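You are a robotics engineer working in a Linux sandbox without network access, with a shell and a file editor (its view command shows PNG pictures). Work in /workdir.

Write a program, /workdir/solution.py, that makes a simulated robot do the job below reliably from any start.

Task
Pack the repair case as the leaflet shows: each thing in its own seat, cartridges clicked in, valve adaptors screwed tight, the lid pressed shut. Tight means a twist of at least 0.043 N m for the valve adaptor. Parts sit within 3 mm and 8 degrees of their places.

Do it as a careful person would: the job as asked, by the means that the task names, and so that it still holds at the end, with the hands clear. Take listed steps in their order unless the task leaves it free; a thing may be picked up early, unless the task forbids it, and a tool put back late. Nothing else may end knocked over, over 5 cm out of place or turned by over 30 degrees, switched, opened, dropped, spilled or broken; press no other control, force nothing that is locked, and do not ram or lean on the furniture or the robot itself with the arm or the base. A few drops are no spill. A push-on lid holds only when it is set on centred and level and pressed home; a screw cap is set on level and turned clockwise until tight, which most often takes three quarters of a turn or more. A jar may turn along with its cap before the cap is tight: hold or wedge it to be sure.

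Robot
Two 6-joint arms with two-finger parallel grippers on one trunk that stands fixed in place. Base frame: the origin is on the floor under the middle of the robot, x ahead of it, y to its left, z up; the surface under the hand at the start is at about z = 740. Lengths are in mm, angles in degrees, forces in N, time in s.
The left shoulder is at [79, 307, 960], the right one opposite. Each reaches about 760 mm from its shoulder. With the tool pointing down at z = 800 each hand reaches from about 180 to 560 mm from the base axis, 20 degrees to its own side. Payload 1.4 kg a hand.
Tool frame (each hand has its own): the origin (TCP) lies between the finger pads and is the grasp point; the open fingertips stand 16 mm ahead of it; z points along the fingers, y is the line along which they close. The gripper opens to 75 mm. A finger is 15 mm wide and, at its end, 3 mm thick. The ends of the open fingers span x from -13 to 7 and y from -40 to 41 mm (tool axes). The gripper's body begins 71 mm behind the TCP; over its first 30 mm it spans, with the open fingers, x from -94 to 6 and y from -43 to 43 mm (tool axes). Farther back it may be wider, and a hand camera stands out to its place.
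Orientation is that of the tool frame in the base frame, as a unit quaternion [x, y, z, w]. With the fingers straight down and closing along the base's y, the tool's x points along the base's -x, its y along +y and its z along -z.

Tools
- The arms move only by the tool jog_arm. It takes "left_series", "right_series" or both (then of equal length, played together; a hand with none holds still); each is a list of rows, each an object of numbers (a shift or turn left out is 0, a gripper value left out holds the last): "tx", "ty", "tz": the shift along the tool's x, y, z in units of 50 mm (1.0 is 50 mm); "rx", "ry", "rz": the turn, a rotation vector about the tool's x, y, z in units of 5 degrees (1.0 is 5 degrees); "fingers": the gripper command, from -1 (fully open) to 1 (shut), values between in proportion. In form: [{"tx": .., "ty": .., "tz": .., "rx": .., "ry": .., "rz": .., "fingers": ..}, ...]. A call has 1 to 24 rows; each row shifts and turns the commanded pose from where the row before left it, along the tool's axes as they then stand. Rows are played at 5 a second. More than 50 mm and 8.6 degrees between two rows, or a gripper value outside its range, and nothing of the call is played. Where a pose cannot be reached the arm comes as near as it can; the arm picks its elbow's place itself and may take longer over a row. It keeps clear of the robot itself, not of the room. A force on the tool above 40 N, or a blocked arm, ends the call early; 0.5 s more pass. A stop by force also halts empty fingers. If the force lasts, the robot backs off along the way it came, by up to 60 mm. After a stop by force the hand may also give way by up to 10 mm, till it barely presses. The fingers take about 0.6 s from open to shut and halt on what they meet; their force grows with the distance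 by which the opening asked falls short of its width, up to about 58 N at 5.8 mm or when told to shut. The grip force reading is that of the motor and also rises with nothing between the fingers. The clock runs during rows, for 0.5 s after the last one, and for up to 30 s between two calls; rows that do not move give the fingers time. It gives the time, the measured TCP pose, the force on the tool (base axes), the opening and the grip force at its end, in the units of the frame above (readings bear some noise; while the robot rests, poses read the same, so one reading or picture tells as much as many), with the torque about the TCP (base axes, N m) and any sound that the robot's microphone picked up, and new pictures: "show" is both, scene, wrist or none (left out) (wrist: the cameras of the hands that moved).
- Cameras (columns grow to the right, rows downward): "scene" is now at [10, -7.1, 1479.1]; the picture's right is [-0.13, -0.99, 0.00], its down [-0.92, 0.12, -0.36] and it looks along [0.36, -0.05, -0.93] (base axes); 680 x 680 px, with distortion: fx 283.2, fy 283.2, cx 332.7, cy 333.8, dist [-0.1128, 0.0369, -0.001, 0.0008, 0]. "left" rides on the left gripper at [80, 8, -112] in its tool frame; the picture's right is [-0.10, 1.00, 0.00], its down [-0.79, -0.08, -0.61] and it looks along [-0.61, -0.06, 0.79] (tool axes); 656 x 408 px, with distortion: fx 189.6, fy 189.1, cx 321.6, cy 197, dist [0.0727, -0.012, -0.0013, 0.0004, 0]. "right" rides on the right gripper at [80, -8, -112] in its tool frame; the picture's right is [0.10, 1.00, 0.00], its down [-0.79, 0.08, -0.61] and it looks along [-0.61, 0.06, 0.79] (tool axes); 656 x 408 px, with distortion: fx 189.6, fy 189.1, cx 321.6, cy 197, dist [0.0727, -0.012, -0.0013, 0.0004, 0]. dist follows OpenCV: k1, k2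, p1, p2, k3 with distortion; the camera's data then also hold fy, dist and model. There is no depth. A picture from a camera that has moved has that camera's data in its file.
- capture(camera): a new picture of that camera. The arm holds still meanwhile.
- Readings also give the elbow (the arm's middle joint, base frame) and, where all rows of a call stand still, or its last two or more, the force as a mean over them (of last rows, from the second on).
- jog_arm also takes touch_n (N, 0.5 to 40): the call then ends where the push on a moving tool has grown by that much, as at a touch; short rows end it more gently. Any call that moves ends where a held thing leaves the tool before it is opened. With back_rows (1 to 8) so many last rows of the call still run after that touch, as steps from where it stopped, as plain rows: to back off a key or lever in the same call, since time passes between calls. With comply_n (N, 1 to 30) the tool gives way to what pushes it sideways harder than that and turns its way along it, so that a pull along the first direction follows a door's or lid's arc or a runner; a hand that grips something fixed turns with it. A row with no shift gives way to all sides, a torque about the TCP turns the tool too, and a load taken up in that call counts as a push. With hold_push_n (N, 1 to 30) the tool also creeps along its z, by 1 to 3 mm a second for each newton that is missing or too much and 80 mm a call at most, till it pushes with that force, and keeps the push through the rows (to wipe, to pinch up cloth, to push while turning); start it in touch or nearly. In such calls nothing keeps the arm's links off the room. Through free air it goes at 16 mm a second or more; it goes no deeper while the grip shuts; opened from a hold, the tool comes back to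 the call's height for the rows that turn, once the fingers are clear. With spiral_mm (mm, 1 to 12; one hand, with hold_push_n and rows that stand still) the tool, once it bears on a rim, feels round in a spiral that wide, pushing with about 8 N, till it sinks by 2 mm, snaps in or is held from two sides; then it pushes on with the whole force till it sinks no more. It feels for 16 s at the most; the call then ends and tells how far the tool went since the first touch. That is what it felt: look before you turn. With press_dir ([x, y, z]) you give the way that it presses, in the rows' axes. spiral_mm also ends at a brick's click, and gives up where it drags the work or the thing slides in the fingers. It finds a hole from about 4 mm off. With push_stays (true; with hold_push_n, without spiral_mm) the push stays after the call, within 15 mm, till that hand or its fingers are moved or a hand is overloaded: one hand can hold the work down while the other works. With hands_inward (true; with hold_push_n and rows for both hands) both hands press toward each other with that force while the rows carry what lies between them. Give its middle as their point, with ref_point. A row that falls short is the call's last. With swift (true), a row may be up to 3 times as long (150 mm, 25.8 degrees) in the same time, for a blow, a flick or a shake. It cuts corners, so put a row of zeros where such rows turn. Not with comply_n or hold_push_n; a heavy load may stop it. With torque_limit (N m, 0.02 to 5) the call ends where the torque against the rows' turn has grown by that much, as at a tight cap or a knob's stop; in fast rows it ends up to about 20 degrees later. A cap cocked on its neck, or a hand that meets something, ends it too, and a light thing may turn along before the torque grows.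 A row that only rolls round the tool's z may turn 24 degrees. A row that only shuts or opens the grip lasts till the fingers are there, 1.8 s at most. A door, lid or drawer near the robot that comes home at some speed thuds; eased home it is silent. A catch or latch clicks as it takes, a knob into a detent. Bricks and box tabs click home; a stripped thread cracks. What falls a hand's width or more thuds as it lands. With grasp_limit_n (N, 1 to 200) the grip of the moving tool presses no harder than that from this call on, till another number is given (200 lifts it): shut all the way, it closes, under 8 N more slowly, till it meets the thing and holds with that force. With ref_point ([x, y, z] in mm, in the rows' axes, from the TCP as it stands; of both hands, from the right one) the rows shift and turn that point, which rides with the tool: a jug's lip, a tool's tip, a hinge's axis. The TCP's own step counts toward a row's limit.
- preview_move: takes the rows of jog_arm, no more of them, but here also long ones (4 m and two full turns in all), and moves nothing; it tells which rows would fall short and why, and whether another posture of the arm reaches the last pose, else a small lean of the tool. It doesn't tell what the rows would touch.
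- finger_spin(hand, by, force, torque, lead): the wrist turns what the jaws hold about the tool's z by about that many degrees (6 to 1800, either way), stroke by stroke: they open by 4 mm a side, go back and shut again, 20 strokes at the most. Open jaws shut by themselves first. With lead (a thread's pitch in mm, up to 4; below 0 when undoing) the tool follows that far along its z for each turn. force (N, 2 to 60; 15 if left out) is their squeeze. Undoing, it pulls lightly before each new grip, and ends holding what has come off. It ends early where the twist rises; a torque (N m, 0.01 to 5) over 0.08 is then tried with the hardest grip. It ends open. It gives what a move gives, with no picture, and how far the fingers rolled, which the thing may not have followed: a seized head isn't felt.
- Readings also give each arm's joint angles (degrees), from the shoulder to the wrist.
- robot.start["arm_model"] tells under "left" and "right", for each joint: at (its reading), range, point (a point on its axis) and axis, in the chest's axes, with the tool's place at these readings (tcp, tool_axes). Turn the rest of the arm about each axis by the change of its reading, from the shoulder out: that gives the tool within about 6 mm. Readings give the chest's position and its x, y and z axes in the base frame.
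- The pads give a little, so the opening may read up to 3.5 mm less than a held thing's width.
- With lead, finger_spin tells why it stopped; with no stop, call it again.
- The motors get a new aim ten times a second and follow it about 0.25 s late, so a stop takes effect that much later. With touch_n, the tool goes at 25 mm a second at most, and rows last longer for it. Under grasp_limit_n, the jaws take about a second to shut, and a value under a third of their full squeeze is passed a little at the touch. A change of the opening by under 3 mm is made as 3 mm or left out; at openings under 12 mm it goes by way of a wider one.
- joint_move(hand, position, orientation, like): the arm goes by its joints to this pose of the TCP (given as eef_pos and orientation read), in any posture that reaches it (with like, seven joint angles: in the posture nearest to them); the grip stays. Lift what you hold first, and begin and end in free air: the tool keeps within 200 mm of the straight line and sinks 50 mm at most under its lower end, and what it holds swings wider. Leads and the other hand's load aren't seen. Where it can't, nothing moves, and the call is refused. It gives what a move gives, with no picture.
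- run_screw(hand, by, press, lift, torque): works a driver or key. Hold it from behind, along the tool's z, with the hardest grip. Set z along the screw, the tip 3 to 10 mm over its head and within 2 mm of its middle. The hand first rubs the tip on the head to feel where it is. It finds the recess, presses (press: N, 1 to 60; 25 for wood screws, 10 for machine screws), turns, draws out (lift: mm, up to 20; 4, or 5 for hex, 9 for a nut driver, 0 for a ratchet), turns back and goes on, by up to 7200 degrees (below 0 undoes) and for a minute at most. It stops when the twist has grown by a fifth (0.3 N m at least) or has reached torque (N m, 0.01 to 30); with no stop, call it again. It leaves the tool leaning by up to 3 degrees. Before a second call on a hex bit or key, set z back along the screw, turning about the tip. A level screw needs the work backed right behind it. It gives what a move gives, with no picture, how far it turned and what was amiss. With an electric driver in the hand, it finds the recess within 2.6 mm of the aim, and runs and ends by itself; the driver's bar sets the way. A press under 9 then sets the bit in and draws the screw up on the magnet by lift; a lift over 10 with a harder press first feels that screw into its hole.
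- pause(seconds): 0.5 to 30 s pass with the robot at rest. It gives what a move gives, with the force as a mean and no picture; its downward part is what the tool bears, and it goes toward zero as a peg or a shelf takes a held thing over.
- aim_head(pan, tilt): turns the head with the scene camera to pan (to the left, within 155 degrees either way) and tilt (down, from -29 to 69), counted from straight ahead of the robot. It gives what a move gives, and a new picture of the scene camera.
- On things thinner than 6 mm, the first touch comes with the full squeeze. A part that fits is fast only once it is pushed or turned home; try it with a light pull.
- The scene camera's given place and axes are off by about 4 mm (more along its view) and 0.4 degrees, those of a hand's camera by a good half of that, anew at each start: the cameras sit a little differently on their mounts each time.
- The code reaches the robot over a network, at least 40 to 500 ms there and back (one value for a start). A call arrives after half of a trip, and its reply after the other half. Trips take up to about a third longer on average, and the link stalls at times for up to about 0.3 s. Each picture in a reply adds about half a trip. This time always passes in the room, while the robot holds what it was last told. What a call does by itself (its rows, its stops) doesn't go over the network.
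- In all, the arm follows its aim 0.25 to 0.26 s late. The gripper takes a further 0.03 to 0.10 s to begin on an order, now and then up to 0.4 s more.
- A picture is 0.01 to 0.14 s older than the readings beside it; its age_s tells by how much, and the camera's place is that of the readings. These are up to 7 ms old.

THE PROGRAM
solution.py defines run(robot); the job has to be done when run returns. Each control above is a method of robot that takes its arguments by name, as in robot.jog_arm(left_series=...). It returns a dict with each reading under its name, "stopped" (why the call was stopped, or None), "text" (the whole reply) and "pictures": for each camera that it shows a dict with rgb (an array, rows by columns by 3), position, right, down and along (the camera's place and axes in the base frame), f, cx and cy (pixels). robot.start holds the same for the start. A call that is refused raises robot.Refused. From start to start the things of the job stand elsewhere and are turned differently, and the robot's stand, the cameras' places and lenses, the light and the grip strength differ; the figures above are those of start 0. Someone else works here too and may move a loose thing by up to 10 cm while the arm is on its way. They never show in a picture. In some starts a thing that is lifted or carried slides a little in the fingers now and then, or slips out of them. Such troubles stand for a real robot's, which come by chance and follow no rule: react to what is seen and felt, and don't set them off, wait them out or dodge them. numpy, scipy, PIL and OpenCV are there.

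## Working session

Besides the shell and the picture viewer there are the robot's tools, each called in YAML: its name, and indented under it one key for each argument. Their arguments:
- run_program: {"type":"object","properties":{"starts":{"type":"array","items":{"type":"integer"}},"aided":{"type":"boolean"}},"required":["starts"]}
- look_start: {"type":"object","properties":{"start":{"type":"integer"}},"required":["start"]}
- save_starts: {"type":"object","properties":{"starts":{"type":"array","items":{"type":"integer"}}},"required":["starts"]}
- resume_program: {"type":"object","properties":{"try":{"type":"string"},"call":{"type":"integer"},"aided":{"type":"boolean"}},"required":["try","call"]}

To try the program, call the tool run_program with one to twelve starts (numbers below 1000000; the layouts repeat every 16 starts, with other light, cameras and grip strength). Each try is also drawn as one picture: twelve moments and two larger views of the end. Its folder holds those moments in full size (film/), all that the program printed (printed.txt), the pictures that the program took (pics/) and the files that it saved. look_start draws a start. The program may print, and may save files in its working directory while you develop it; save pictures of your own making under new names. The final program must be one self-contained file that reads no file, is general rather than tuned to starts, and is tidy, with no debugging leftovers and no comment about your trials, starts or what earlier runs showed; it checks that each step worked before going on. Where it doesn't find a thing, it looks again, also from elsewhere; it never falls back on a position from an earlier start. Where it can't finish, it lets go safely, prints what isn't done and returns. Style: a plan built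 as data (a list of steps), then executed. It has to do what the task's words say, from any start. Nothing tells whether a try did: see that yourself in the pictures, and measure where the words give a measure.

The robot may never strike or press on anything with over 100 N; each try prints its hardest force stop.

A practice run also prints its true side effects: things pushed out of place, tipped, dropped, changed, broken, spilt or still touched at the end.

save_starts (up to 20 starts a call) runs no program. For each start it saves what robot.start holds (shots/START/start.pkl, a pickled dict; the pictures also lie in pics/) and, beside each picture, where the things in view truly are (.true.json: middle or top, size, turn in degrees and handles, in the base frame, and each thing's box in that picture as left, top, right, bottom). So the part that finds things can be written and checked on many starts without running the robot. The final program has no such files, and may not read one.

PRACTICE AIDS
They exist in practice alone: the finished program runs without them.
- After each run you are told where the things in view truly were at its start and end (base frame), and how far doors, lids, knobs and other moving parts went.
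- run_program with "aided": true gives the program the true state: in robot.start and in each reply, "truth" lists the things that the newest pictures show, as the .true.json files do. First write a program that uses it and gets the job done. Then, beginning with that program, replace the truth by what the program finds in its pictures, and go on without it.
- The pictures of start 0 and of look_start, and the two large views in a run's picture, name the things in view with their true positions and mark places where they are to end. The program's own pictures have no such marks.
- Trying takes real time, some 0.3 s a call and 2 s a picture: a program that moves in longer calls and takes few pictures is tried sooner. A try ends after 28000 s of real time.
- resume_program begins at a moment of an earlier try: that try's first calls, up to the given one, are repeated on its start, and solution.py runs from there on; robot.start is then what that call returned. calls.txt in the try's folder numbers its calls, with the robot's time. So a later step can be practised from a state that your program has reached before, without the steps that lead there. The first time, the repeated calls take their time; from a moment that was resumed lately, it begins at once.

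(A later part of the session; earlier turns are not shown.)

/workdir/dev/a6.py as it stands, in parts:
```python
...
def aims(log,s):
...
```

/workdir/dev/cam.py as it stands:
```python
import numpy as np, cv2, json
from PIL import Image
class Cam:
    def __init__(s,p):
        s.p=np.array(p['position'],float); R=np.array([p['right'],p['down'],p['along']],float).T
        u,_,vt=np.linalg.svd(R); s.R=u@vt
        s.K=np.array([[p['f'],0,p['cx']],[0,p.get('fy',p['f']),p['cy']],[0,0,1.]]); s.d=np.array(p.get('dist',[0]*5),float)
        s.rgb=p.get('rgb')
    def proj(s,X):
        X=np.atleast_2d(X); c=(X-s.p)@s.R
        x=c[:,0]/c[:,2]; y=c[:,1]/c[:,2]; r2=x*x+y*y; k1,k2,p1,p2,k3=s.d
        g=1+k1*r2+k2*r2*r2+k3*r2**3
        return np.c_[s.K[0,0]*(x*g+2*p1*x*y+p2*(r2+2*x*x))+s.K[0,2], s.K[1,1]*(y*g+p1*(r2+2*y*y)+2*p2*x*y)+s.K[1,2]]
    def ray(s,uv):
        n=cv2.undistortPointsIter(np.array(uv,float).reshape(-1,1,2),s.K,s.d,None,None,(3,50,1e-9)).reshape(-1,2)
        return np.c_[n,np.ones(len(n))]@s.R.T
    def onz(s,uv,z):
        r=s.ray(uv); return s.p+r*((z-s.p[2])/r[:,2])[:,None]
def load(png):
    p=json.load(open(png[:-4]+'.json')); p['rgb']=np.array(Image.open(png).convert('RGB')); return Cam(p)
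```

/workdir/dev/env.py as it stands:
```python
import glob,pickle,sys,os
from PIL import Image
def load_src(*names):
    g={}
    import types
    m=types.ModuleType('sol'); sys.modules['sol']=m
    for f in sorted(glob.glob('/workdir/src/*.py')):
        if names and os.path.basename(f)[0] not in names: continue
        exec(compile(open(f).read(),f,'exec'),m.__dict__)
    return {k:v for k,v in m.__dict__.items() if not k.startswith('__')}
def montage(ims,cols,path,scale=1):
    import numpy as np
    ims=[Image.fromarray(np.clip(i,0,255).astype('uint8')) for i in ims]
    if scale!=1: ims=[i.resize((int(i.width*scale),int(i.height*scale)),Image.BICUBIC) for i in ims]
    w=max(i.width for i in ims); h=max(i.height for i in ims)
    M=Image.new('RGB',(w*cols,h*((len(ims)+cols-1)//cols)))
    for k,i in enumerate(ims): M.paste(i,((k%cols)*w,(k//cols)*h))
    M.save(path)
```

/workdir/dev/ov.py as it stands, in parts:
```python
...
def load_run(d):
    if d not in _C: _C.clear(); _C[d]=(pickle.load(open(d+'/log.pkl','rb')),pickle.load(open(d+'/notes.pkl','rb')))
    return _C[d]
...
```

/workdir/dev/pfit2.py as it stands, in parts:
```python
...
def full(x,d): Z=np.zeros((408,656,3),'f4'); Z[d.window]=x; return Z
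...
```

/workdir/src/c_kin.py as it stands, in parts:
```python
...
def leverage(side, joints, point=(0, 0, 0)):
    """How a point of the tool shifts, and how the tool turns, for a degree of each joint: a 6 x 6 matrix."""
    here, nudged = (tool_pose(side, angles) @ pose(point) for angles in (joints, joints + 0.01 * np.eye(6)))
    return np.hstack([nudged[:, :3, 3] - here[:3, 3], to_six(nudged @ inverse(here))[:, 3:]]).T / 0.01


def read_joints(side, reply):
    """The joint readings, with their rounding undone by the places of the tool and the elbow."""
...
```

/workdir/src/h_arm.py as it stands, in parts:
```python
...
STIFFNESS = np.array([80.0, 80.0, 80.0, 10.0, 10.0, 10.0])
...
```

run_program:
  starts: [0,3,10,12]
  aided: true

```text
start 0: the program ran to its end; ended at 172 s after 168 calls; force stops 0; side effects: none; picture: runs/016_start0/film.png
truly, at the start (base frame, mm): repair case middle [453.0, -204.0, 751.0], turned -90.0 degrees; tyre lever middle [526.0, 114.0, 746.0], turned 87.0 degrees; tyre lever middle [338.0, 217.0, 746.0], turned 47.0 degrees; tyre lever middle [638.0, 188.0, 746.0], turned -160.0 degrees; rim tape middle [595.0, 21.0, 748.0], turned -33.0 degrees; patch tin middle [436.0, 14.0, 749.0], turned -72.0 degrees; round spoke key middle [589.0, 93.0, 746.0], turned 84.0 degrees; brake pad middle [421.0, 160.0, 747.0], turned -96.0 degrees; brake pad middle [354.0, 31.0, 747.0], turned 178.0 degrees; glue pot middle [307.0, -202.0, 755.0], turned -69.0 degrees; marking chalk middle [517.0, 265.0, 755.0], turned -29.0 degrees; inflator head middle [311.0, -53.0, 755.0], turned 30.0 degrees; lamp cell middle [610.0, -92.0, 755.0], turned -157.0 degrees; lamp cell middle [301.0, -1.0, 755.0], turned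 -160.0 degrees; gas cartridge middle [371.0, -470.0, 751.0], turned 134.0 degrees; gas cartridge middle [411.0, -623.0, 751.0], turned -11.0 degrees
truly, at the end (base frame, mm): repair case middle [453.0, -204.0, 751.0], turned -90.0 degrees; tyre lever middle [526.0, 114.0, 746.0], turned 87.0 degrees; tyre lever middle [338.0, 217.0, 746.0], turned 47.0 degrees; tyre lever middle [638.0, 188.0, 746.0], turned -160.0 degrees; rim tape middle [595.0, 21.0, 748.0], turned -33.0 degrees; patch tin middle [436.0, 14.0, 749.0], turned -72.0 degrees; round spoke key middle [589.0, 93.0, 746.0], turned 84.0 degrees; brake pad middle [421.0, 160.0, 747.0], turned -96.0 degrees; brake pad middle [354.0, 31.0, 747.0], turned 178.0 degrees; glue pot middle [307.0, -202.0, 755.0], turned -69.0 degrees; marking chalk middle [517.0, 265.0, 755.0], turned -29.0 degrees; inflator head middle [311.0, -53.0, 755.0], turned 30.0 degrees; lamp cell middle [610.0, -92.0, 755.0], turned -157.0 degrees; lamp cell middle [301.0, -1.0, 755.0], turned -160.0 degrees; gas cartridge middle [411.0, -623.0, 751.0], turned -11.0 degrees; valve adaptor middle [305.0, -366.0, 747.0], turned -67.0 degrees
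real 130 cpu 1

start 3: the program ran to its end; ended at 172 s after 168 calls; force stops 0; side effects: none; picture: runs/016_start3/film.png
truly, at the start (base frame, mm): repair case middle [434.0, -34.0, 751.0], turned 82.0 degrees; tyre lever middle [241.0, 217.0, 746.0], turned -5.0 degrees; tyre lever middle [636.0, 213.0, 746.0], turned 126.0 degrees; tyre lever middle [581.0, 370.0, 746.0], turned -103.0 degrees; rim tape middle [363.0, 204.0, 748.0], turned -76.0 degrees; patch tin middle [207.0, 135.0, 749.0], turned 160.0 degrees; round spoke key middle [504.0, 259.0, 746.0], turned 92.0 degrees; brake pad middle [243.0, 65.0, 747.0], turned 120.0 degrees; brake pad middle [418.0, 284.0, 747.0], turned 162.0 degrees; glue pot middle [369.0, 277.0, 755.0], turned 38.0 degrees; marking chalk middle [235.0, -152.0, 755.0], turned -101.0 degrees; inflator head middle [509.0, 183.0, 755.0], turned -95.0 degrees; lamp cell middle [261.0, 291.0, 755.0], turned -142.0 degrees; lamp cell middle [443.0, 203.0, 755.0], turned -159.0 degrees; gas cartridge middle [240.0, -44.0, 751.0], turned 96.0 degrees; gas cartridge middle [297.0, -250.0, 751.0], turned -6.0 degrees
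truly, at the end (base frame, mm): repair case middle [434.0, -34.0, 751.0], turned 82.0 degrees; tyre lever middle [241.0, 217.0, 746.0], turned -5.0 degrees; tyre lever middle [636.0, 213.0, 746.0], turned 126.0 degrees; rim tape middle [363.0, 204.0, 748.0], turned -76.0 degrees; patch tin middle [207.0, 135.0, 749.0], turned 160.0 degrees; round spoke key middle [504.0, 259.0, 746.0], turned 92.0 degrees; brake pad middle [243.0, 65.0, 747.0], turned 120.0 degrees; brake pad middle [418.0, 284.0, 747.0], turned 162.0 degrees; glue pot middle [369.0, 277.0, 755.0], turned 38.0 degrees; marking chalk middle [235.0, -152.0, 755.0], turned -101.0 degrees; inflator head middle [509.0, 183.0, 755.0], turned -95.0 degrees; lamp cell middle [261.0, 291.0, 755.0], turned -142.0 degrees; lamp cell middle [443.0, 203.0, 755.0], turned -159.0 degrees; gas cartridge middle [240.0, -44.0, 751.0], turned 96.0 degrees; gas cartridge middle [297.0, -250.0, 751.0], turned -6.0 degrees; valve adaptor middle [230.0, -343.0, 747.0], turned 149.0 degrees
real 134 cpu 1

start 10: the program ran to its end; ended at 157 s after 168 calls; force stops 0; side effects: none; picture: runs/016_start10/film.png
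truly, at the start (base frame, mm): repair case middle [353.0, -64.0, 751.0], turned -90.0 degrees; tyre lever middle [428.0, 326.0, 746.0], turned -84.0 degrees; tyre lever middle [266.0, 280.0, 746.0], turned -51.0 degrees; tyre lever middle [529.0, 334.0, 746.0], turned -168.0 degrees; rim tape middle [204.0, 382.0, 748.0], turned -95.0 degrees; patch tin middle [365.0, 357.0, 749.0], turned -117.0 degrees; round spoke key middle [494.0, 72.0, 746.0], turned 40.0 degrees; brake pad middle [185.0, 284.0, 747.0], turned 173.0 degrees; brake pad middle [333.0, 176.0, 747.0], turned 174.0 degrees; glue pot middle [503.0, 230.0, 755.0], turned 12.0 degrees; marking chalk middle [345.0, 415.0, 755.0], turned -171.0 degrees; inflator head middle [321.0, 121.0, 755.0], turned -131.0 degrees; lamp cell middle [453.0, 132.0, 755.0], turned 108.0 degrees; lamp cell middle [656.0, 297.0, 755.0], turned -153.0 degrees; gas cartridge middle [253.0, -398.0, 751.0], turned -20.0 degrees; gas cartridge middle [212.0, -541.0, 751.0], turned 42.0 degrees
truly, at the end (base frame, mm): repair case middle [353.0, -64.0, 751.0], turned -90.0 degrees; tyre lever middle [428.0, 326.0, 746.0], turned -84.0 degrees; tyre lever middle [266.0, 280.0, 746.0], turned -51.0 degrees; tyre lever middle [529.0, 334.0, 746.0], turned -168.0 degrees; rim tape middle [204.0, 382.0, 748.0], turned -95.0 degrees; patch tin middle [365.0, 357.0, 749.0], turned -117.0 degrees; round spoke key middle [494.0, 72.0, 746.0], turned 40.0 degrees; brake pad middle [185.0, 284.0, 747.0], turned 173.0 degrees; brake pad middle [333.0, 176.0, 747.0], turned 174.0 degrees; glue pot middle [503.0, 230.0, 755.0], turned 12.0 degrees; marking chalk middle [345.0, 415.0, 755.0], turned -171.0 degrees; inflator head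 middle [321.0, 121.0, 755.0], turned -131.0 degrees; lamp cell middle [453.0, 132.0, 755.0], turned 108.0 degrees; lamp cell middle [656.0, 297.0, 755.0], turned -153.0 degrees; gas cartridge middle [253.0, -398.0, 751.0], turned -20.0 degrees; gas cartridge middle [212.0, -541.0, 751.0], turned 42.0 degrees
real 121 cpu 1

start 12: the program ran to its end; ended at 167 s after 168 calls; force stops 0; side effects: none; picture: runs/016_start12/film.png
truly, at the start (base frame, mm): repair case middle [440.0, -100.0, 751.0], turned -90.0 degrees; tyre lever middle [406.0, 425.0, 746.0], turned -137.0 degrees; tyre lever middle [346.0, 282.0, 746.0], turned 5.0 degrees; tyre lever middle [497.0, 273.0, 746.0], turned -93.0 degrees; rim tape middle [599.0, 407.0, 748.0], turned -153.0 degrees; patch tin middle [614.0, -119.0, 749.0], turned -101.0 degrees; round spoke key middle [568.0, 121.0, 746.0], turned 176.0 degrees; brake pad middle [475.0, 88.0, 747.0], turned 109.0 degrees; brake pad middle [310.0, 107.0, 747.0], turned -140.0 degrees; glue pot middle [493.0, 172.0, 755.0], turned 20.0 degrees; marking chalk middle [618.0, -49.0, 755.0], turned 157.0 degrees; inflator head middle [383.0, 94.0, 755.0], turned -173.0 degrees; lamp cell middle [550.0, 314.0, 755.0], turned 107.0 degrees; lamp cell middle [560.0, 234.0, 755.0], turned 86.0 degrees; gas cartridge middle [319.0, -352.0, 751.0], turned -59.0 degrees; gas cartridge middle [355.0, -531.0, 751.0], turned -50.0 degrees
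truly, at the end (base frame, mm): repair case middle [440.0, -100.0, 751.0], turned -90.0 degrees; tyre lever middle [406.0, 425.0, 746.0], turned -137.0 degrees; tyre lever middle [346.0, 282.0, 746.0], turned 5.0 degrees; tyre lever middle [497.0, 273.0, 746.0], turned -93.0 degrees; patch tin middle [614.0, -119.0, 749.0], turned -101.0 degrees; round spoke key middle [568.0, 121.0, 746.0], turned 176.0 degrees; brake pad middle [475.0, 88.0, 747.0], turned 109.0 degrees; brake pad middle [310.0, 107.0, 747.0], turned -140.0 degrees; glue pot middle [493.0, 172.0, 755.0], turned 20.0 degrees; marking chalk middle [618.0, -49.0, 755.0], turned 157.0 degrees; inflator head middle [383.0, 94.0, 755.0], turned -173.0 degrees; lamp cell middle [550.0, 314.0, 755.0], turned 107.0 degrees; lamp cell middle [560.0, 234.0, 755.0], turned 86.0 degrees; gas cartridge middle [319.0, -352.0, 751.0], turned -59.0 degrees; valve adaptor middle [567.0, -64.0, 747.0], turned -19.0 degrees; valve adaptor middle [391.0, -292.0, 747.0], turned -119.0 degrees
real 127 cpu 1
```

```bash
cd /workdir/dev; cat > a7.py <<'E'
from env import *
import numpy as np, cv2
np.set_printoptions(precision=2,suppress=True,linewidth=200)
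W=np.full((4*260,6*260,3),255,'u1')
for r,st in enumerate((0,3,10,12)):
    N=pickle.load(open(f'../runs/016_start{st}/notes.pkl','rb'))
    for j in range(6):
        x0,y0=j*260+130,r*260+130; sx=125/[1.6,4.5,2.8,2.6,2.6,2.4][j]; sy=100
        for v in np.arange(-1,1.1,.5): cv2.line(W,(x0-125,int(y0-v*sy)),(x0+125,int(y0-v*sy)),(215,215,215))
        for v in range(-4,5):
            if abs(v*sx)<128: cv2.line(W,(int(x0+v*sx),y0-120),(int(x0+v*sx),y0+120),(215,215,215))
        for t,i,k in N:
            if t=='pulse':
                col=((255,0,0) if k['name']=='near' else (0,0,255)) if k['A'][0]==0 else ((255,150,0) if k['name']=='near' else (0,170,170))
                cv2.circle(W,(int(x0+k['A'][j]*sx),int(y0-np.clip(k['d'][j],-1.28,1.28)*sy)),2,col,-1)
    print(st,np.std([k['d'] for t,i,k in N if t=='rest'],0),np.std([k['d2'] for t,i,k in N if t=='rest'],0))
montage([W],1,'../v/a.png')
E
python3 a7.py
```

```text
0 [0.02 0.16 0.21 0.12 0.05 0.03] [0.02 0.11 0.42 0.24 0.01 0.  ]
3 [0.04 0.05 0.1  0.06 0.04 0.03] [0.03 0.03 0.06 0.03 0.   0.  ]
10 [0.04 0.02 0.16 0.04 0.03 0.03] [0.02 0.03 0.12 0.02 0.01 0.  ]
12 [0.05 0.02 0.34 0.06 0.03 0.04] [0.02 0.03 0.25 0.09 0.01 0.  ]
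```

View /workdir/v/a.png

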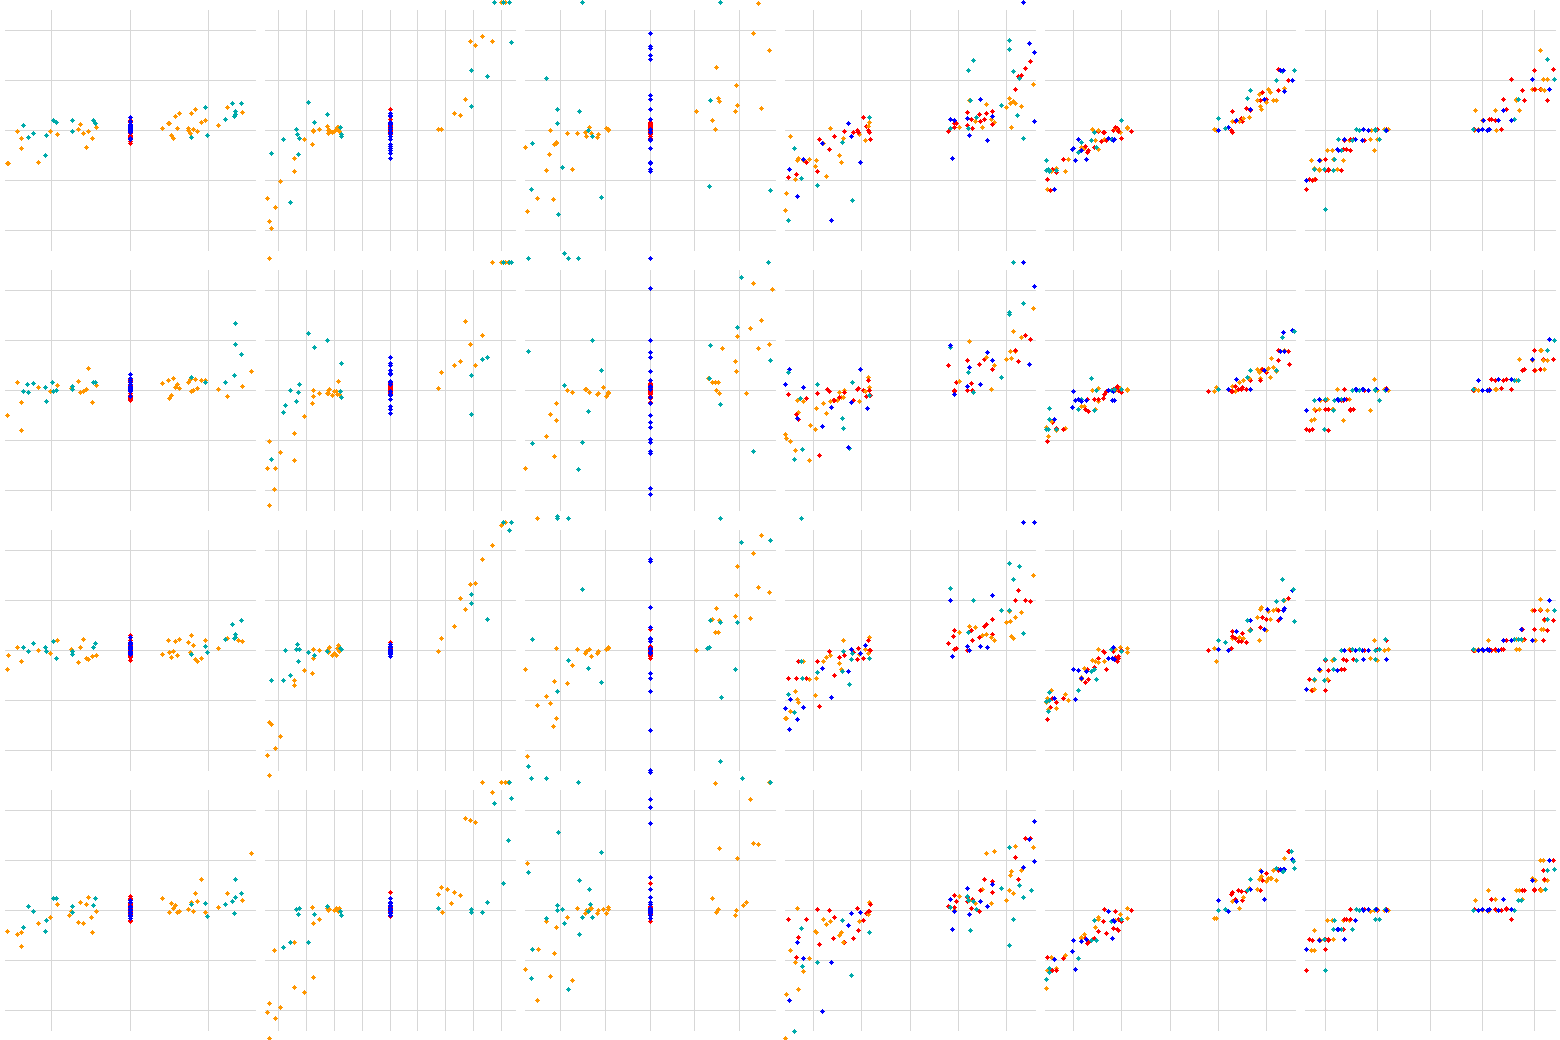

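```bash
cd /workdir/dev; cat > a8.py <<'E'
from a6 import *
log,notes=load_run('../runs/016_start'+sys.argv[1]); A=aims(log,'right')
for i in list(range(20,34))+list(range(112,140)):
    r=log[i][2]; q=read_joints('right',r); q0=read_joints('right',log[i-1][2])
    print(i,q,'A',A[i][0]-q0,'end',A[i][-1]-q0,'d',q-q0,round(r['time_s']-log[i-1][2]['time_s'],2))
E
python3 a8.py 10
```

```text
20 [-4.46 28.49 89.63 64.01 90.88 -4.8 ] A [-0.    0.    0.   -1.68 -1.18 -1.01] end [ 0.  0. -0.  0.  0.  0.] d [ 0.04  0.   -0.01 -0.02 -0.02  0.  ] 0.9
21 [-4.46 28.48 89.63 64.02 90.88 -4.8 ] A [ 0.  0. -0.  0.  0.  0.] end [ 0.  0. -0.  0.  0.  0.] d [ 0.   -0.01 -0.    0.01  0.    0.  ] 0.8
22 [-4.51 28.4  89.8  63.49 90.91 -4.4 ] A [-1.56 -2.76  1.46 -2.32 -1.02  1.97] end [-0.  0. -0. -0.  0. -0.] d [-0.05 -0.08  0.17 -0.53  0.03  0.39] 1.0
23 [-4.54 28.41 89.78 63.46 90.93 -4.41] A [-0.  0.  0. -0.  0.  0.] end [-0.  0.  0. -0.  0.  0.] d [-0.03  0.02 -0.02 -0.03  0.02 -0.  ] 0.7
24 [-4.51 28.37 89.79 63.41 91.09 -4.7 ] A [ 0.    0.   -0.   -1.36  1.51 -2.31] end [ 0.  0. -0.  0.  0.  0.] d [ 0.04 -0.04  0.   -0.06  0.17 -0.29] 1.0
25 [-4.63 28.17 89.81 63.53 90.61 -4.7 ] A [ 0.86 -3.06 -0.93  1.69 -2.55  1.26] end [-0. -0.  0.  0.  0. -0.] d [-0.12 -0.2   0.02  0.12 -0.49 -0.  ] 0.9
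26 [-4.7  28.2  89.77 62.96 90.9  -4.6 ] A [ 0.   -0.   -0.   -1.89  2.25  1.81] end [ 0. -0. -0.  0.  0.  0.] d [-0.08  0.03 -0.04 -0.56  0.29  0.1 ] 1.0
27 [-4.72 28.2  90.61 63.11 91.31 -4.5 ] A [ 0.55 -2.25  1.97  1.5   2.22  1.77] end [ 0.  0. -0. -0.  0.  0.] d [-0.02 -0.01  0.84  0.14  0.41  0.1 ] 1.0
28 [-4.67 28.21 90.62 63.6  90.98 -4.29] A [ 0.   -0.   -0.    2.19 -1.75  1.78] end [ 0. -0. -0.  0.  0.  0.] d [ 0.05  0.01  0.01  0.5  -0.32  0.21] 0.9
29 [-4.59 28.87 90.58 63.31 91.09 -4.4 ] A [ 0.59  3.08 -1.17 -2.09  1.3  -1.01] end [ 0. -0. -0.  0.  0.  0.] d [ 0.08  0.66 -0.04 -0.29  0.11 -0.1 ] 1.0
30 [-4.54 28.89 90.58 63.2  90.52 -4.3 ] A [ 0.    0.   -0.   -2.32 -2.49 -0.84] end [ 0.  0. -0.  0.  0.  0.] d [ 0.05  0.02  0.   -0.11 -0.58  0.09] 0.9
31 [-4.51 28.89 90.58 63.19 90.5  -4.3 ] A [ 0. -0. -0.  0.  0.  0.] end [ 0. -0. -0.  0.  0.  0.] d [ 0.03  0.   -0.01 -0.01 -0.02  0.  ] 0.8
32 [-4.48 28.87 90.61 63.14 90.5  -4.3 ] A [ 0.  0. -0.  0. -0.  0.] end [ 0.  0. -0.  0. -0.  0.] d [ 0.03 -0.02  0.03 -0.05 -0.    0.  ] 0.7
33 [-4.4  28.89 91.58 62.69 90.9  -4.3 ] A [ 0.75 -1.88  2.31 -1.97  1.89  0.85] end [ 0. -0. -0.  0. -0.  0.] d [ 0.08  0.02  0.96 -0.45  0.41 -0.  ] 1.0
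112 [-2.9  55.67 37.58 63.41 89.6  -3.  ] A [-0. -0.  0. -0.  0. -0.] end [-0. -0.  0. -0.  0. -0.] d [ 0.01  0.    0.01  0.01 -0.    0.  ] 0.7
113 [-2.84 55.36 37.88 63.2  89.31 -2.6 ] A [-0.45 -3.83  1.36 -1.4  -1.84  2.4 ] end [-0. -0.  0. -0.  0. -0.] d [ 0.06 -0.31  0.3  -0.21 -0.29  0.4 ] 1.0
114 [-2.83 55.38 37.8  63.22 89.31 -2.6 ] A [-0. -0.  0. -0.  0. -0.] end [-0. -0.  0. -0.  0. -0.] d [ 0.01  0.02 -0.07  0.02 -0.    0.  ] 0.7
115 [-2.8  55.38 37.78 63.19 89.9  -2.8 ] A [ 0.   -0.    0.   -1.03  2.56 -2.11] end [ 0. -0.  0. -0.  0.  0.] d [ 0.03 -0.   -0.02 -0.03  0.59 -0.2 ] 1.0
116 [-2.82 55.12 38.38 63.36 89.6  -2.8 ] A [-1.07 -3.57 -1.51  2.35 -1.53 -1.04] end [ 0. -0.  0. -0.  0.  0.] d [-0.02 -0.25  0.6   0.16 -0.3  -0.  ] 1.0
117 [-2.8  55.12 38.8  62.78 89.61 -2.8 ] A [ 0.   -0.    0.   -2.21  1.01  1.15] end [-0. -0. -0.  0.  0. -0.] d [ 0.02  0.    0.42 -0.57  0.   -0.  ] 0.9
118 [-2.69 55.12 38.83 63.62 89.2  -2.7 ] A [ 1.34 -1.76  1.33  2.29 -1.91  1.62] end [-0.  0. -0.  0.  0. -0.] d [ 0.11  0.    0.02  0.83 -0.41  0.1 ] 1.0
119 [-2.71 55.13 39.73 62.82 89.   -2.7 ] A [-0.   -0.    0.   -2.52 -2.   -1.29] end [-0. -0.  0. -0.  0. -0.] d [-0.02  0.01  0.91 -0.8  -0.19 -0.  ] 1.1
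120 [-2.8  55.19 39.41 63.31 88.39 -2.9 ] A [-0.95 -3.34 -1.09  1.31 -2.52 -1.85] end [ 0. -0.  0. -0.  0. -0.] d [-0.09  0.06 -0.33  0.49 -0.61 -0.2 ] 1.0
121 [-2.85 55.16 38.6  63.13 88.31 -2.9 ] A [-0.   -0.    0.   -1.82 -1.19  1.31] end [ 0. -0.  0. -0.  0.  0.] d [-0.04 -0.03 -0.8  -0.18 -0.08 -0.  ] 1.0
122 [-2.89 55.14 38.59 63.22 88.29 -2.9 ] A [ 0. -0.  0.  0.  0.  0.] end [ 0. -0.  0.  0.  0.  0.] d [-0.04 -0.02 -0.02  0.09 -0.02  0.  ] 0.7
123 [-2.84 55.14 38.58 63.21 88.3  -2.9 ] A [-0. -0.  0. -0.  0. -0.] end [-0. -0.  0. -0.  0. -0.] d [ 0.05  0.   -0.01 -0.01  0.01 -0.  ] 0.8
124 [-2.75 54.84 38.4  63.38 87.79 -2.6 ] A [-0.97 -4.27 -1.38  1.21 -2.57  2.25] end [ 0. -0.  0.  0.  0.  0.] d [ 0.09 -0.3  -0.18  0.17 -0.52  0.3 ] 1.0
125 [-2.69 54.83 38.4  63.38 87.7  -2.5 ] A [ 0. -0.  0.  0.  0. -0.] end [ 0. -0.  0.  0.  0. -0.] d [ 0.06 -0.01 -0.    0.01 -0.09  0.1 ] 0.7
126 [-2.69 54.82 38.41 63.42 88.1  -2.6 ] A [ 0.   -0.    0.    1.47  2.36 -1.28] end [-0. -0.  0. -0.  0. -0.] d [ 0.   -0.01  0.02  0.03  0.4  -0.1 ] 1.0
127 [-2.69 54.82 38.41 63.42 88.1  -2.6 ] A [ 0. -0.  0. -0.  0.  0.] end [ 0. -0.  0. -0.  0.  0.] d [-0.01  0.   -0.   -0.    0.   -0.  ] 0.7
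128 [-2.66 54.82 38.69 63.38 88.09 -2.5 ] A [ 0.97 -3.27  1.59 -1.2  -1.01  1.7 ] end [ 0. -0.  0. -0.  0. -0.] d [ 0.03  0.01  0.28 -0.04 -0.01  0.1 ] 1.0
129 [-2.7  54.85 38.63 63.41 88.1  -2.5 ] A [ 0. -0.  0.  0.  0.  0.] end [ 0. -0.  0.  0.  0.  0.] d [-0.03  0.03 -0.06  0.03  0.01 -0.  ] 0.8
130 [-2.62 54.83 38.73 62.93 88.5  -2.5 ] A [-0.   -0.    0.   -1.64  2.03 -1.18] end [ 0.  0. -0.  0.  0.  0.] d [ 0.08 -0.03  0.1  -0.48  0.4  -0.  ] 0.9
131 [-2.66 54.83 38.31 62.71 88.79 -2.4 ] A [-0.73 -1.75 -2.08 -1.93  2.6   1.76] end [-0. -0.  0. -0.  0. -0.] d [-0.04  0.   -0.41 -0.22  0.28  0.1 ] 1.1
132 [-2.69 54.81 38.4  62.7  88.3  -2.4 ] A [ 0.   -0.   -0.    1.24 -2.4   0.92] end [ 0.  0. -0.  0.  0. -0.] d [-0.03 -0.01  0.09 -0.01 -0.49 -0.  ] 1.1
133 [-2.7  55.28 38.68 62.69 88.9  -2.5 ] A [-1.3   2.93  1.96 -1.37  2.57 -1.42] end [-0. -0.  0. -0.  0. -0.] d [-0.01  0.46  0.28 -0.01  0.6  -0.1 ] 1.0
134 [-2.75 55.28 38.9  62.72 89.22 -2.4 ] A [-0.   -0.    0.    1.61  2.29  1.97] end [-0. -0.  0. -0.  0. -0.] d [-0.05  0.    0.22  0.03  0.32  0.1 ] 1.0
135 [-2.72 55.58 39.98 62.38 89.31 -2.3 ] A [-1.37  3.5   2.06 -1.26  1.02 -0.85] end [-0. -0.  0. -0.  0. -0.] d [ 0.03  0.3   1.08 -0.34  0.09  0.1 ] 1.1
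136 [-2.7  55.56 40.09 62.31 89.6  -2.3 ] A [-0.   -0.    0.    0.87  1.67  1.1 ] end [-0. -0.  0. -0.  0. -0.] d [ 0.02 -0.01  0.12 -0.07  0.29  0.  ] 1.0
137 [-2.69 55.58 40.09 62.31 89.6  -2.4 ] A [-0. -0.  0. -0.  0. -0.] end [-0. -0.  0. -0.  0. -0.] d [ 0.01  0.01 -0.    0.   -0.   -0.1 ] 0.8
138 [-2.69 55.61 40.02 62.33 89.6  -2.4 ] A [-0. -0.  0. -0.  0. -0.] end [-0. -0.  0. -0.  0. -0.] d [ 0.    0.03 -0.07  0.02 -0.    0.  ] 0.7
139 [-2.71 55.59 38.39 61.88 89.6  -2.4 ] A [-0.73 -2.26 -2.32 -2.53 -1.21 -1.71] end [-0. -0.  0. -0.  0. -0.] d [-0.01 -0.01 -1.63 -0.45  0.   -0.  ] 1.0
```

```bash
cd /workdir/dev; cat > a9.py <<'E'
from a6 import *
for st in (0,3,12):
  log,notes=load_run(f'../runs/016_start{st}'); A=aims(log,'right'); print(st)
  for i in list(range(112,166)):
    r=log[i][2]; q=read_joints('right',r); q0=read_joints('right',log[i-1][2]); a=A[i][0]-q0
    if abs(a[1])<.1 and abs((q-q0)[2])>.25: print(i,q[1:4],'A',a[1:5],'d',(q-q0)[1:5],round(r['time_s']-log[i-1][2]['time_s'],2),'prev d',(q0-read_joints('right',log[i-2][2]))[1:4],r['right_ft_force'])
print(log[120][2]['text'])
E
python3 a9.py
```

```text
0
112 [55.67 38.92 62.15] A [-0.  0. -0.  0.] d [ 0.18 -0.4   0.22  0.01] 0.8 prev d [-0.02  0.    0.12] [0.8, 0.2, -0.4]
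115 [55.73 39.9  61.69] A [ 0.   -0.   -1.03  2.56] d [ 0.14  0.71 -0.33  0.5 ] 1.0 prev d [ 0.01 -0.02 -0.01] [0.6, -1.0, -0.2]
117 [54.87 40.88 61.3 ] A [-0.    0.   -2.21  1.01] d [-0.14 -0.32 -0.3  -0.01] 1.0 prev d [-0.72  1.3  -0.09] [-11.8, 0.5, -3.5]
119 [54.97 39.9  61.42] A [-0.    0.   -2.52 -2.  ] d [ 0.17 -0.42 -0.4  -0.19] 1.0 prev d [-0.06 -0.56  0.51] [2.6, 0.5, 0.2]
121 [54.96 39.57 61.98] A [-0.    0.   -1.82 -1.19] d [ 0.03  0.34 -0.13 -0.1 ] 1.0 prev d [-0.05 -0.68  0.69] [8.6, -1.0, 3.2]
122 [54.82 39.91 61.81] A [-0.  0. -0.  0.] d [-0.14  0.34 -0.17  0.  ] 0.9 prev d [ 0.03  0.34 -0.13] [-3.1, -0.2, -0.3]
127 [54.64 39.71 62.38] A [-0.  0. -0.  0.] d [ 0.12 -0.3   0.17  0.01] 0.9 prev d [-0.09  0.21  0.31] [1.3, -0.4, 1.5]
129 [54.84 42.91 61.69] A [-0.  0. -0.  0.] d [ 0.27  0.85  0.01 -0.  ] 0.8 prev d [-0.08  2.35 -0.71] [9.2, -1.1, 2.6]
130 [54.97 43.87 60.78] A [ 0.    0.   -1.64 -2.03] d [ 0.13  0.97 -0.9  -0.2 ] 1.1 prev d [0.27 0.85 0.01] [9.3, 0.0, 1.1]
132 [54.98 44.77 60.18] A [ 0.    0.    1.24 -2.4 ] d [ 0.05  0.84 -0.06 -0.59] 1.0 prev d [-0.04  0.07 -0.55] [1.7, 0.1, 0.4]
134 [55.02 44.71 60.19] A [-0.    0.    1.61  2.29] d [-0.2   0.3  -0.11  0.59] 1.1 prev d [ 0.24 -0.37  0.12] [-10.3, 0.5, -2.8]
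136 [55.36 44.68 60.2 ] A [0.   0.   0.87 1.67] d [-0.2   0.82 -0.28  0.2 ] 1.1 prev d [ 0.54 -0.85  0.29] [-10.8, -0.4, -2.6]
137 [55.53 44.21 60.38] A [-0.  0. -0.  0.] d [ 0.18 -0.47  0.18 -0.02] 0.8 prev d [-0.2   0.82 -0.28] [3.8, 0.0, 0.8]
138 [55.46 44.46 60.37] A [-0.  0. -0.  0.] d [-0.07  0.25 -0.01  0.  ] 0.8 prev d [ 0.18 -0.47  0.18] [-1.7, 0.0, -0.4]
140 [55.69 46.01 59.32] A [ 0. -0.  0.  0.] d [ 0.07  1.03 -0.15 -0.  ] 0.9 prev d [ 0.15  0.52 -0.91] [8.5, -0.4, 1.0]
142 [55.64 46.5  59.48] A [-0.  0. -0.  0.] d [ 0.12  0.28  0.08 -0.01] 0.9 prev d [-0.17  0.21  0.08] [-4.0, 1.1, -1.2]
144 [56.41 46.21 58.8 ] A [ 0. -0. -0.  0.] d [-0.1   0.3  -0.19  0.02] 0.8 prev d [ 0.87 -0.6  -0.49] [-3.9, 0.9, -1.5]
145 [56.48 45.87 58.87] A [-0.    0.   -1.27  2.39] d [ 0.07 -0.33  0.07  0.39] 1.1 prev d [-0.1   0.3  -0.19] [0.9, 0.1, 0.5]
149 [56.5  46.73 60.04] A [-0.    0.    1.72 -1.83] d [-0.06  0.74  0.13 -0.2 ] 1.1 prev d [0.07 0.2  0.02] [0.0, -1.4, -0.7]
157 [58.56 45.76 60.18] A [-0.  0. -0.  0.] d [ 0.08 -0.26  0.14  0.01] 0.8 prev d [-0.04  0.11 -0.07] [2.1, -0.7, 0.4]
162 [59.69 42.09 61.4 ] A [-0.    0.    0.84 -1.28] d [-0.28 -0.4   0.1  -0.08] 1.0 prev d [ 1.64 -1.71  0.81] [-12.4, 0.3, -1.8]
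3
115 [54.51 38.6  63.  ] A [ 0.   -0.   -1.03  2.56] d [ 0.16 -0.32  0.21  0.6 ] 1.1 prev d [-0.1   0.21 -0.1 ] [-3.1, -0.8, -1.7]
117 [54.7  37.69 63.89] A [ 0.    0.   -2.21  1.01] d [ 0.2  -0.38  0.02  0.  ] 1.2 prev d [-0.   -0.53  0.86] [-7.5, 0.7, -1.6]
119 [54.82 37.2  64.  ] A [ 0.   -0.   -2.52 -2.  ] d [ 0.19 -0.61  0.2  -0.01] 1.0 prev d [-0.07  0.12 -0.09] [-6.8, -0.1, -3.0]
121 [54.89 37.89 63.6 ] A [-0.    0.   -1.82 -1.19] d [-0.23  0.5  -0.37 -0.1 ] 1.0 prev d [ 0.3   0.2  -0.03] [4.5, -0.3, 2.2]
127 [54.31 37.42 63.82] A [-0.  0. -0.  0.] d [ 0.13 -0.26  0.13  0.01] 0.8 prev d [ 0.08 -0.14  0.06] [-5.0, 0.2, -1.9]
129 [54.22 37.6  63.7 ] A [ 0. -0.  0.  0.] d [-0.15  0.33 -0.19 -0.02] 0.8 prev d [ 0.06 -0.14  0.07] [-2.6, 0.1, -0.8]
132 [54.68 35.8  63.81] A [ 0.   -0.    1.24 -2.4 ] d [ 0.25 -0.5   0.22 -0.29] 1.0 prev d [ 0.26 -1.4   0.06] [-4.4, -0.6, -1.1]
134 [55.09 35.9  63.8 ] A [0.   0.   1.61 2.29] d [ 0.26 -0.52  0.38  0.38] 1.0 prev d [ 0.15  0.62 -0.39] [-8.4, 0.5, -2.7]
136 [55.25 37.39 63.03] A [-0.    0.   -0.87  1.67] d [-0.17  0.37 -0.18  0.01] 1.0 prev d [ 0.33  1.12 -0.59] [8.3, -0.6, 2.0]
140 [55.94 36.41 63.39] A [ 0.  0. -0.  0.] d [ 0.22 -0.41  0.19 -0.  ] 0.9 prev d [ 0.49 -0.61  0.18] [-10.6, -0.1, -3.6]
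142 [55.48 37.3  63.91] A [ 0.  0. -0.  0.] d [-0.44  0.87 -0.51 -0.  ] 0.9 prev d [-0.02  0.03  1.03] [-0.5, -0.5, -0.9]
144 [56.62 40.61 62.29] A [ 0. -0.  0.  0.] d [-0.36  0.74 -0.28 -0.08] 0.8 prev d [ 1.5   2.57 -1.34] [4.9, -0.5, 1.4]
145 [56.43 41.62 61.72] A [ 0.    0.   -1.27  2.39] d [-0.2   1.01 -0.58  0.38] 1.1 prev d [-0.36  0.74 -0.28] [9.9, -0.7, 2.1]
147 [56.47 41.87 61.38] A [ 0.   -0.    2.48 -1.17] d [ 0.16 -0.25  0.25 -0.01] 1.1 prev d [-0.11  0.5  -0.59] [3.0, 0.0, 0.9]
151 [56.78 40.32 61.94] A [ 0.    0.   -2.34 -1.89] d [-0.16  0.32 -0.29 -0.1 ] 1.0 prev d [-0.01 -0.54  0.13] [-3.0, -0.3, -1.9]
157 [56.81 40.2  62.  ] A [ 0.  0. -0.  0.] d [ 0.12 -0.26  0.13  0.  ] 0.9 prev d [-0.09  0.18 -0.12] [-1.2, 0.0, -0.5]
162 [58.57 37.49 63.1 ] A [ 0.   -0.    0.84 -1.28] d [ 0.16 -0.98  0.45 -0.01] 1.0 prev d [ 1.62 -1.82  0.75] [-10.5, 0.9, -2.8]
164 [59.21 34.78 64.97] A [-0.    0.   -2.59 -1.96] d [ 0.08 -1.04  0.06 -0.11] 1.0 prev d [ 0.57 -1.67  1.81] [-10.2, 0.2, -2.3]
12
119 [52.69 42.1  61.42] A [-0.   -0.   -2.52 -2.  ] d [-0.06  0.86 -0.91 -0.3 ] 1.0 prev d [-0.05  0.06  0.24] [2.6, -0.9, 0.9]
121 [52.61 43.7  60.48] A [ 0.    0.   -1.82 -1.19] d [-0.05  1.03 -1.02 -0.29] 1.0 prev d [-0.02  0.57  0.08] [5.7, -0.5, 1.4]
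122 [52.53 44.91 60.38] A [-0.  0. -0. -0.] d [-0.08  1.21 -0.1   0.08] 0.8 prev d [-0.05  1.03 -1.02] [9.9, -0.7, 2.0]
123 [52.5  45.71 60.11] A [-0.  0. -0. -0.] d [-0.04  0.8  -0.27  0.01] 0.9 prev d [-0.08  1.21 -0.1 ] [9.0, -1.5, 3.1]
136 [53.3  47.52 58.91] A [ 0.   -0.    0.87  1.67] d [-0.03  1.1  -0.2   0.2 ] 1.1 prev d [ 0.07  0.78 -0.2 ] [5.0, -1.0, 0.8]
138 [53.27 48.11 58.82] A [-0. -0.  0. -0.] d [-0.04  0.39  0.01 -0.  ] 0.8 prev d [ 0.02  0.2  -0.1 ] [7.5, -0.8, 1.2]
time_s: 120.3
left_eef_pos: [310.8, 242.7, 984.5]
left_orientation: [0.005, 1.0, -0.001, -0.004]
left_ft_force: [-0.2, -1.1, 0.5]
left_moment: [0.0, 0.0, 0.0]
left_width: 75.0
left_grip_force: 0.1
left_joint angles: [11.0, 6.5, 0.0, 96.7, 77.2, 89.9, 10.4]
left_elbow: [108.8, 290.0, 1222.0]
right_eef_pos: [592.9, -325.9, 918.9]
right_orientation: [-0.002, 0.98, -0.001, 0.201]
right_ft_force: [7.6, -0.2, 1.7]
right_moment: [-0.08, 0.01, 0.0]
right_width: 75.0
right_grip_force: 0.0
right_joint angles: [-2.9, 52.7, 0.0, 42.7, 61.5, 88.9, -2.9]
right_elbow: [290.1, -312.0, 1119.8]
right joints allow a turn about the tool's z of: [120.0, -110.0]
chest position: [0.1, 0.0, 960.0]
chest axes: [[1.0, 0.0, 0.0], [0.0, 1.0, 0.0], [0.0, 0.0, 1.0]]
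head pan, tilt: [-4.1, 52.5]
```

```bash
cd /workdir/dev; cat plot.py; cat > a10.py <<'E'
from a6 import *
def series(d,s):
    log,notes=load_run(d); A=aims(log,s); out=[]
    for i,a in A.items():
        r=log[i][2]; q=read_joints(s,r); J=leverage(s,q); J=np.vstack([J[:3]*57.3/1000,J[3:]])
        tau=J.T@np.r_[r[s+'_ft_force'],r[s+'_moment']]; inf=-np.degrees(tau/STIFFNESS)
        out.append(np.r_[i,q,a[-1]-q,inf])
    return np.array(out)
if __name__=='__main__':
  W=np.full((4*330,1500,3),255,'u1')
  for r,(d,s) in enumerate(eval(sys.argv[1])):
    S=series(d,s); x=10+np.arange(len(S))*1480/len(S)
    for j,col in ((0,(0,0,0)),(1,(255,0,0)),(2,(0,0,255))):
        y0=r*330+55+110*j; cv2.line(W,(0,y0),(1500,y0),(200,200,200))
        cv2.polylines(W,[np.c_[x,y0-np.clip(25*(S[:,13+j]-S[:,7+j]),-55,55)].astype('i4')],False,col,1,cv2.LINE_AA)
    cv2.polylines(W,[np.c_[x,r*330+330-S[:,3]].astype('i4')],False,(0,170,0),1,cv2.LINE_AA)
  montage([W],1,'../v/a.png')
E
python3 a10.py "[('../runs/016_start0','right'),('../runs/016_start12','right'),('../runs/015_start0','right'),('../runs/015_start0','left')]"
```

```text
import numpy as np, cv2
COL=[(200,60,0),(0,0,220),(0,150,0),(150,0,150),(0,140,200),(90,90,90)]
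def panel(series,title='',w=260,h=170,line=False,eq=False):
    im=np.full((h,w,3),255,'u1')
    X=np.concatenate([np.ravel(s[0]) for s in series]); Y=np.concatenate([np.ravel(s[1]) for s in series])
    x0,x1,y0,y1=X.min(),X.max(),Y.min(),Y.max()
    if x1-x0<1e-9: x1+=1
    if y1-y0<1e-9: y1+=1
    fx=lambda x:(38+(x-x0)/(x1-x0)*(w-46)).astype(int); fy=lambda y:(h-16-(y-y0)/(y1-y0)*(h-32)).astype(int)
    def ticks(a,b):
        s=10**np.floor(np.log10((b-a)/2.5)); s*= 5 if (b-a)/s>14 else 2 if (b-a)/s>6 else 1
        return np.arange(np.ceil(a/s)*s,b+1e-9,s)
    for t in ticks(x0,x1): u=int(fx(np.array(t))); cv2.line(im,(u,14),(u,h-14),(225,)*3); cv2.putText(im,f'{round(t,3):g}',(u-8,h-3),0,.33,(0,0,0))
    for t in ticks(y0,y1): v=int(fy(np.array(t))); cv2.line(im,(36,v),(w,v),(225,)*3); cv2.putText(im,f'{round(t,3):g}',(1,v+3),0,.33,(0,0,0))
    for k,(x,y) in enumerate(series):
        P=np.stack([fx(np.ravel(x)*1.),fy(np.ravel(y)*1.)],1)
        if line: cv2.polylines(im,[P.astype('i4')],False,COL[k%6],1,cv2.LINE_AA)
        for p in P: cv2.circle(im,tuple(map(int,p)),2 if not line else 1,COL[k%6],-1)
    cv2.putText(im,title,(40,10),0,.38,(0,0,0)); return im
def grid(ims,cols,path):
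    while len(ims)%cols: ims=ims+[np.full_like(ims[0],255)]
    cv2.imwrite(path,np.vstack([np.hstack(ims[i:i+cols]) for i in range(0,len(ims),cols)]))
```

View /workdir/v/a.png

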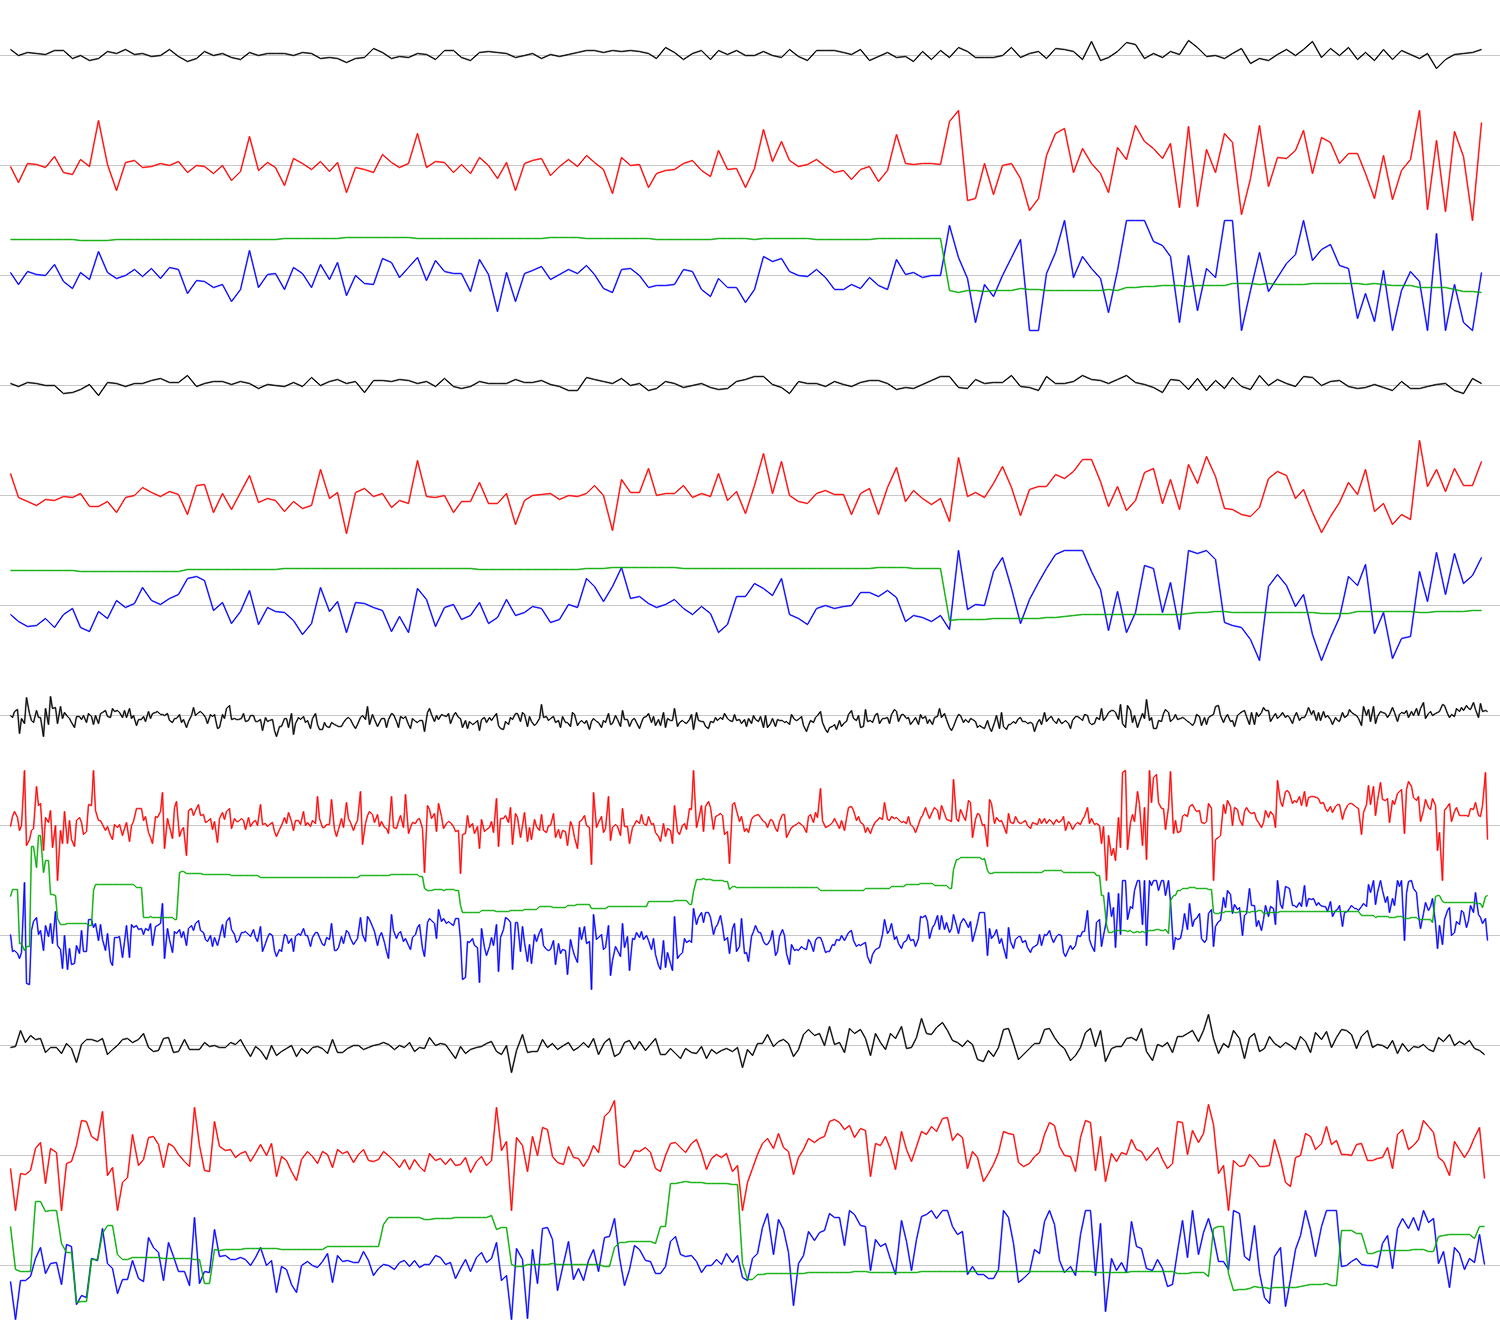

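```bash
cd /workdir
cat dev/leaf.py; ls runs/004_start7/pics | grep png | tr '\n' ' '; ls v
```

```text
from cam import *
import sys
fs=['002','003','005','006','007','008']
M=Image.new('RGB',(1968,1800))
for i,f in enumerate(fs):
    im=Image.open(f'../runs/004_start7/pics/{f}_right.png').rotate(180).crop((164,208,492,408)).resize((984,600),Image.LANCZOS)
    M.paste(im,((i%2)*984,(i//2)*600))
M.save('../v/a.png')
000_left.png 000_right.png 000_scene.png 002_right.png 003_right.png 005_right.png 006_right.png 007_right.png 008_right.png 010_right.png 011_right.png 012_right.png 013_right.png 070_right.png 071_right.png 072_right.png 074_right.png 075_right.png 075_scene.png 076_right.png 076_scene.png a.png
an6.png
b.png
lay.png
lay2.png
ov.png
ov0.png
ov1.png
ov2.png
ov3.png
```

```bash
cd /workdir/dev; python3 leaf.py
```

```text
(no output)
```

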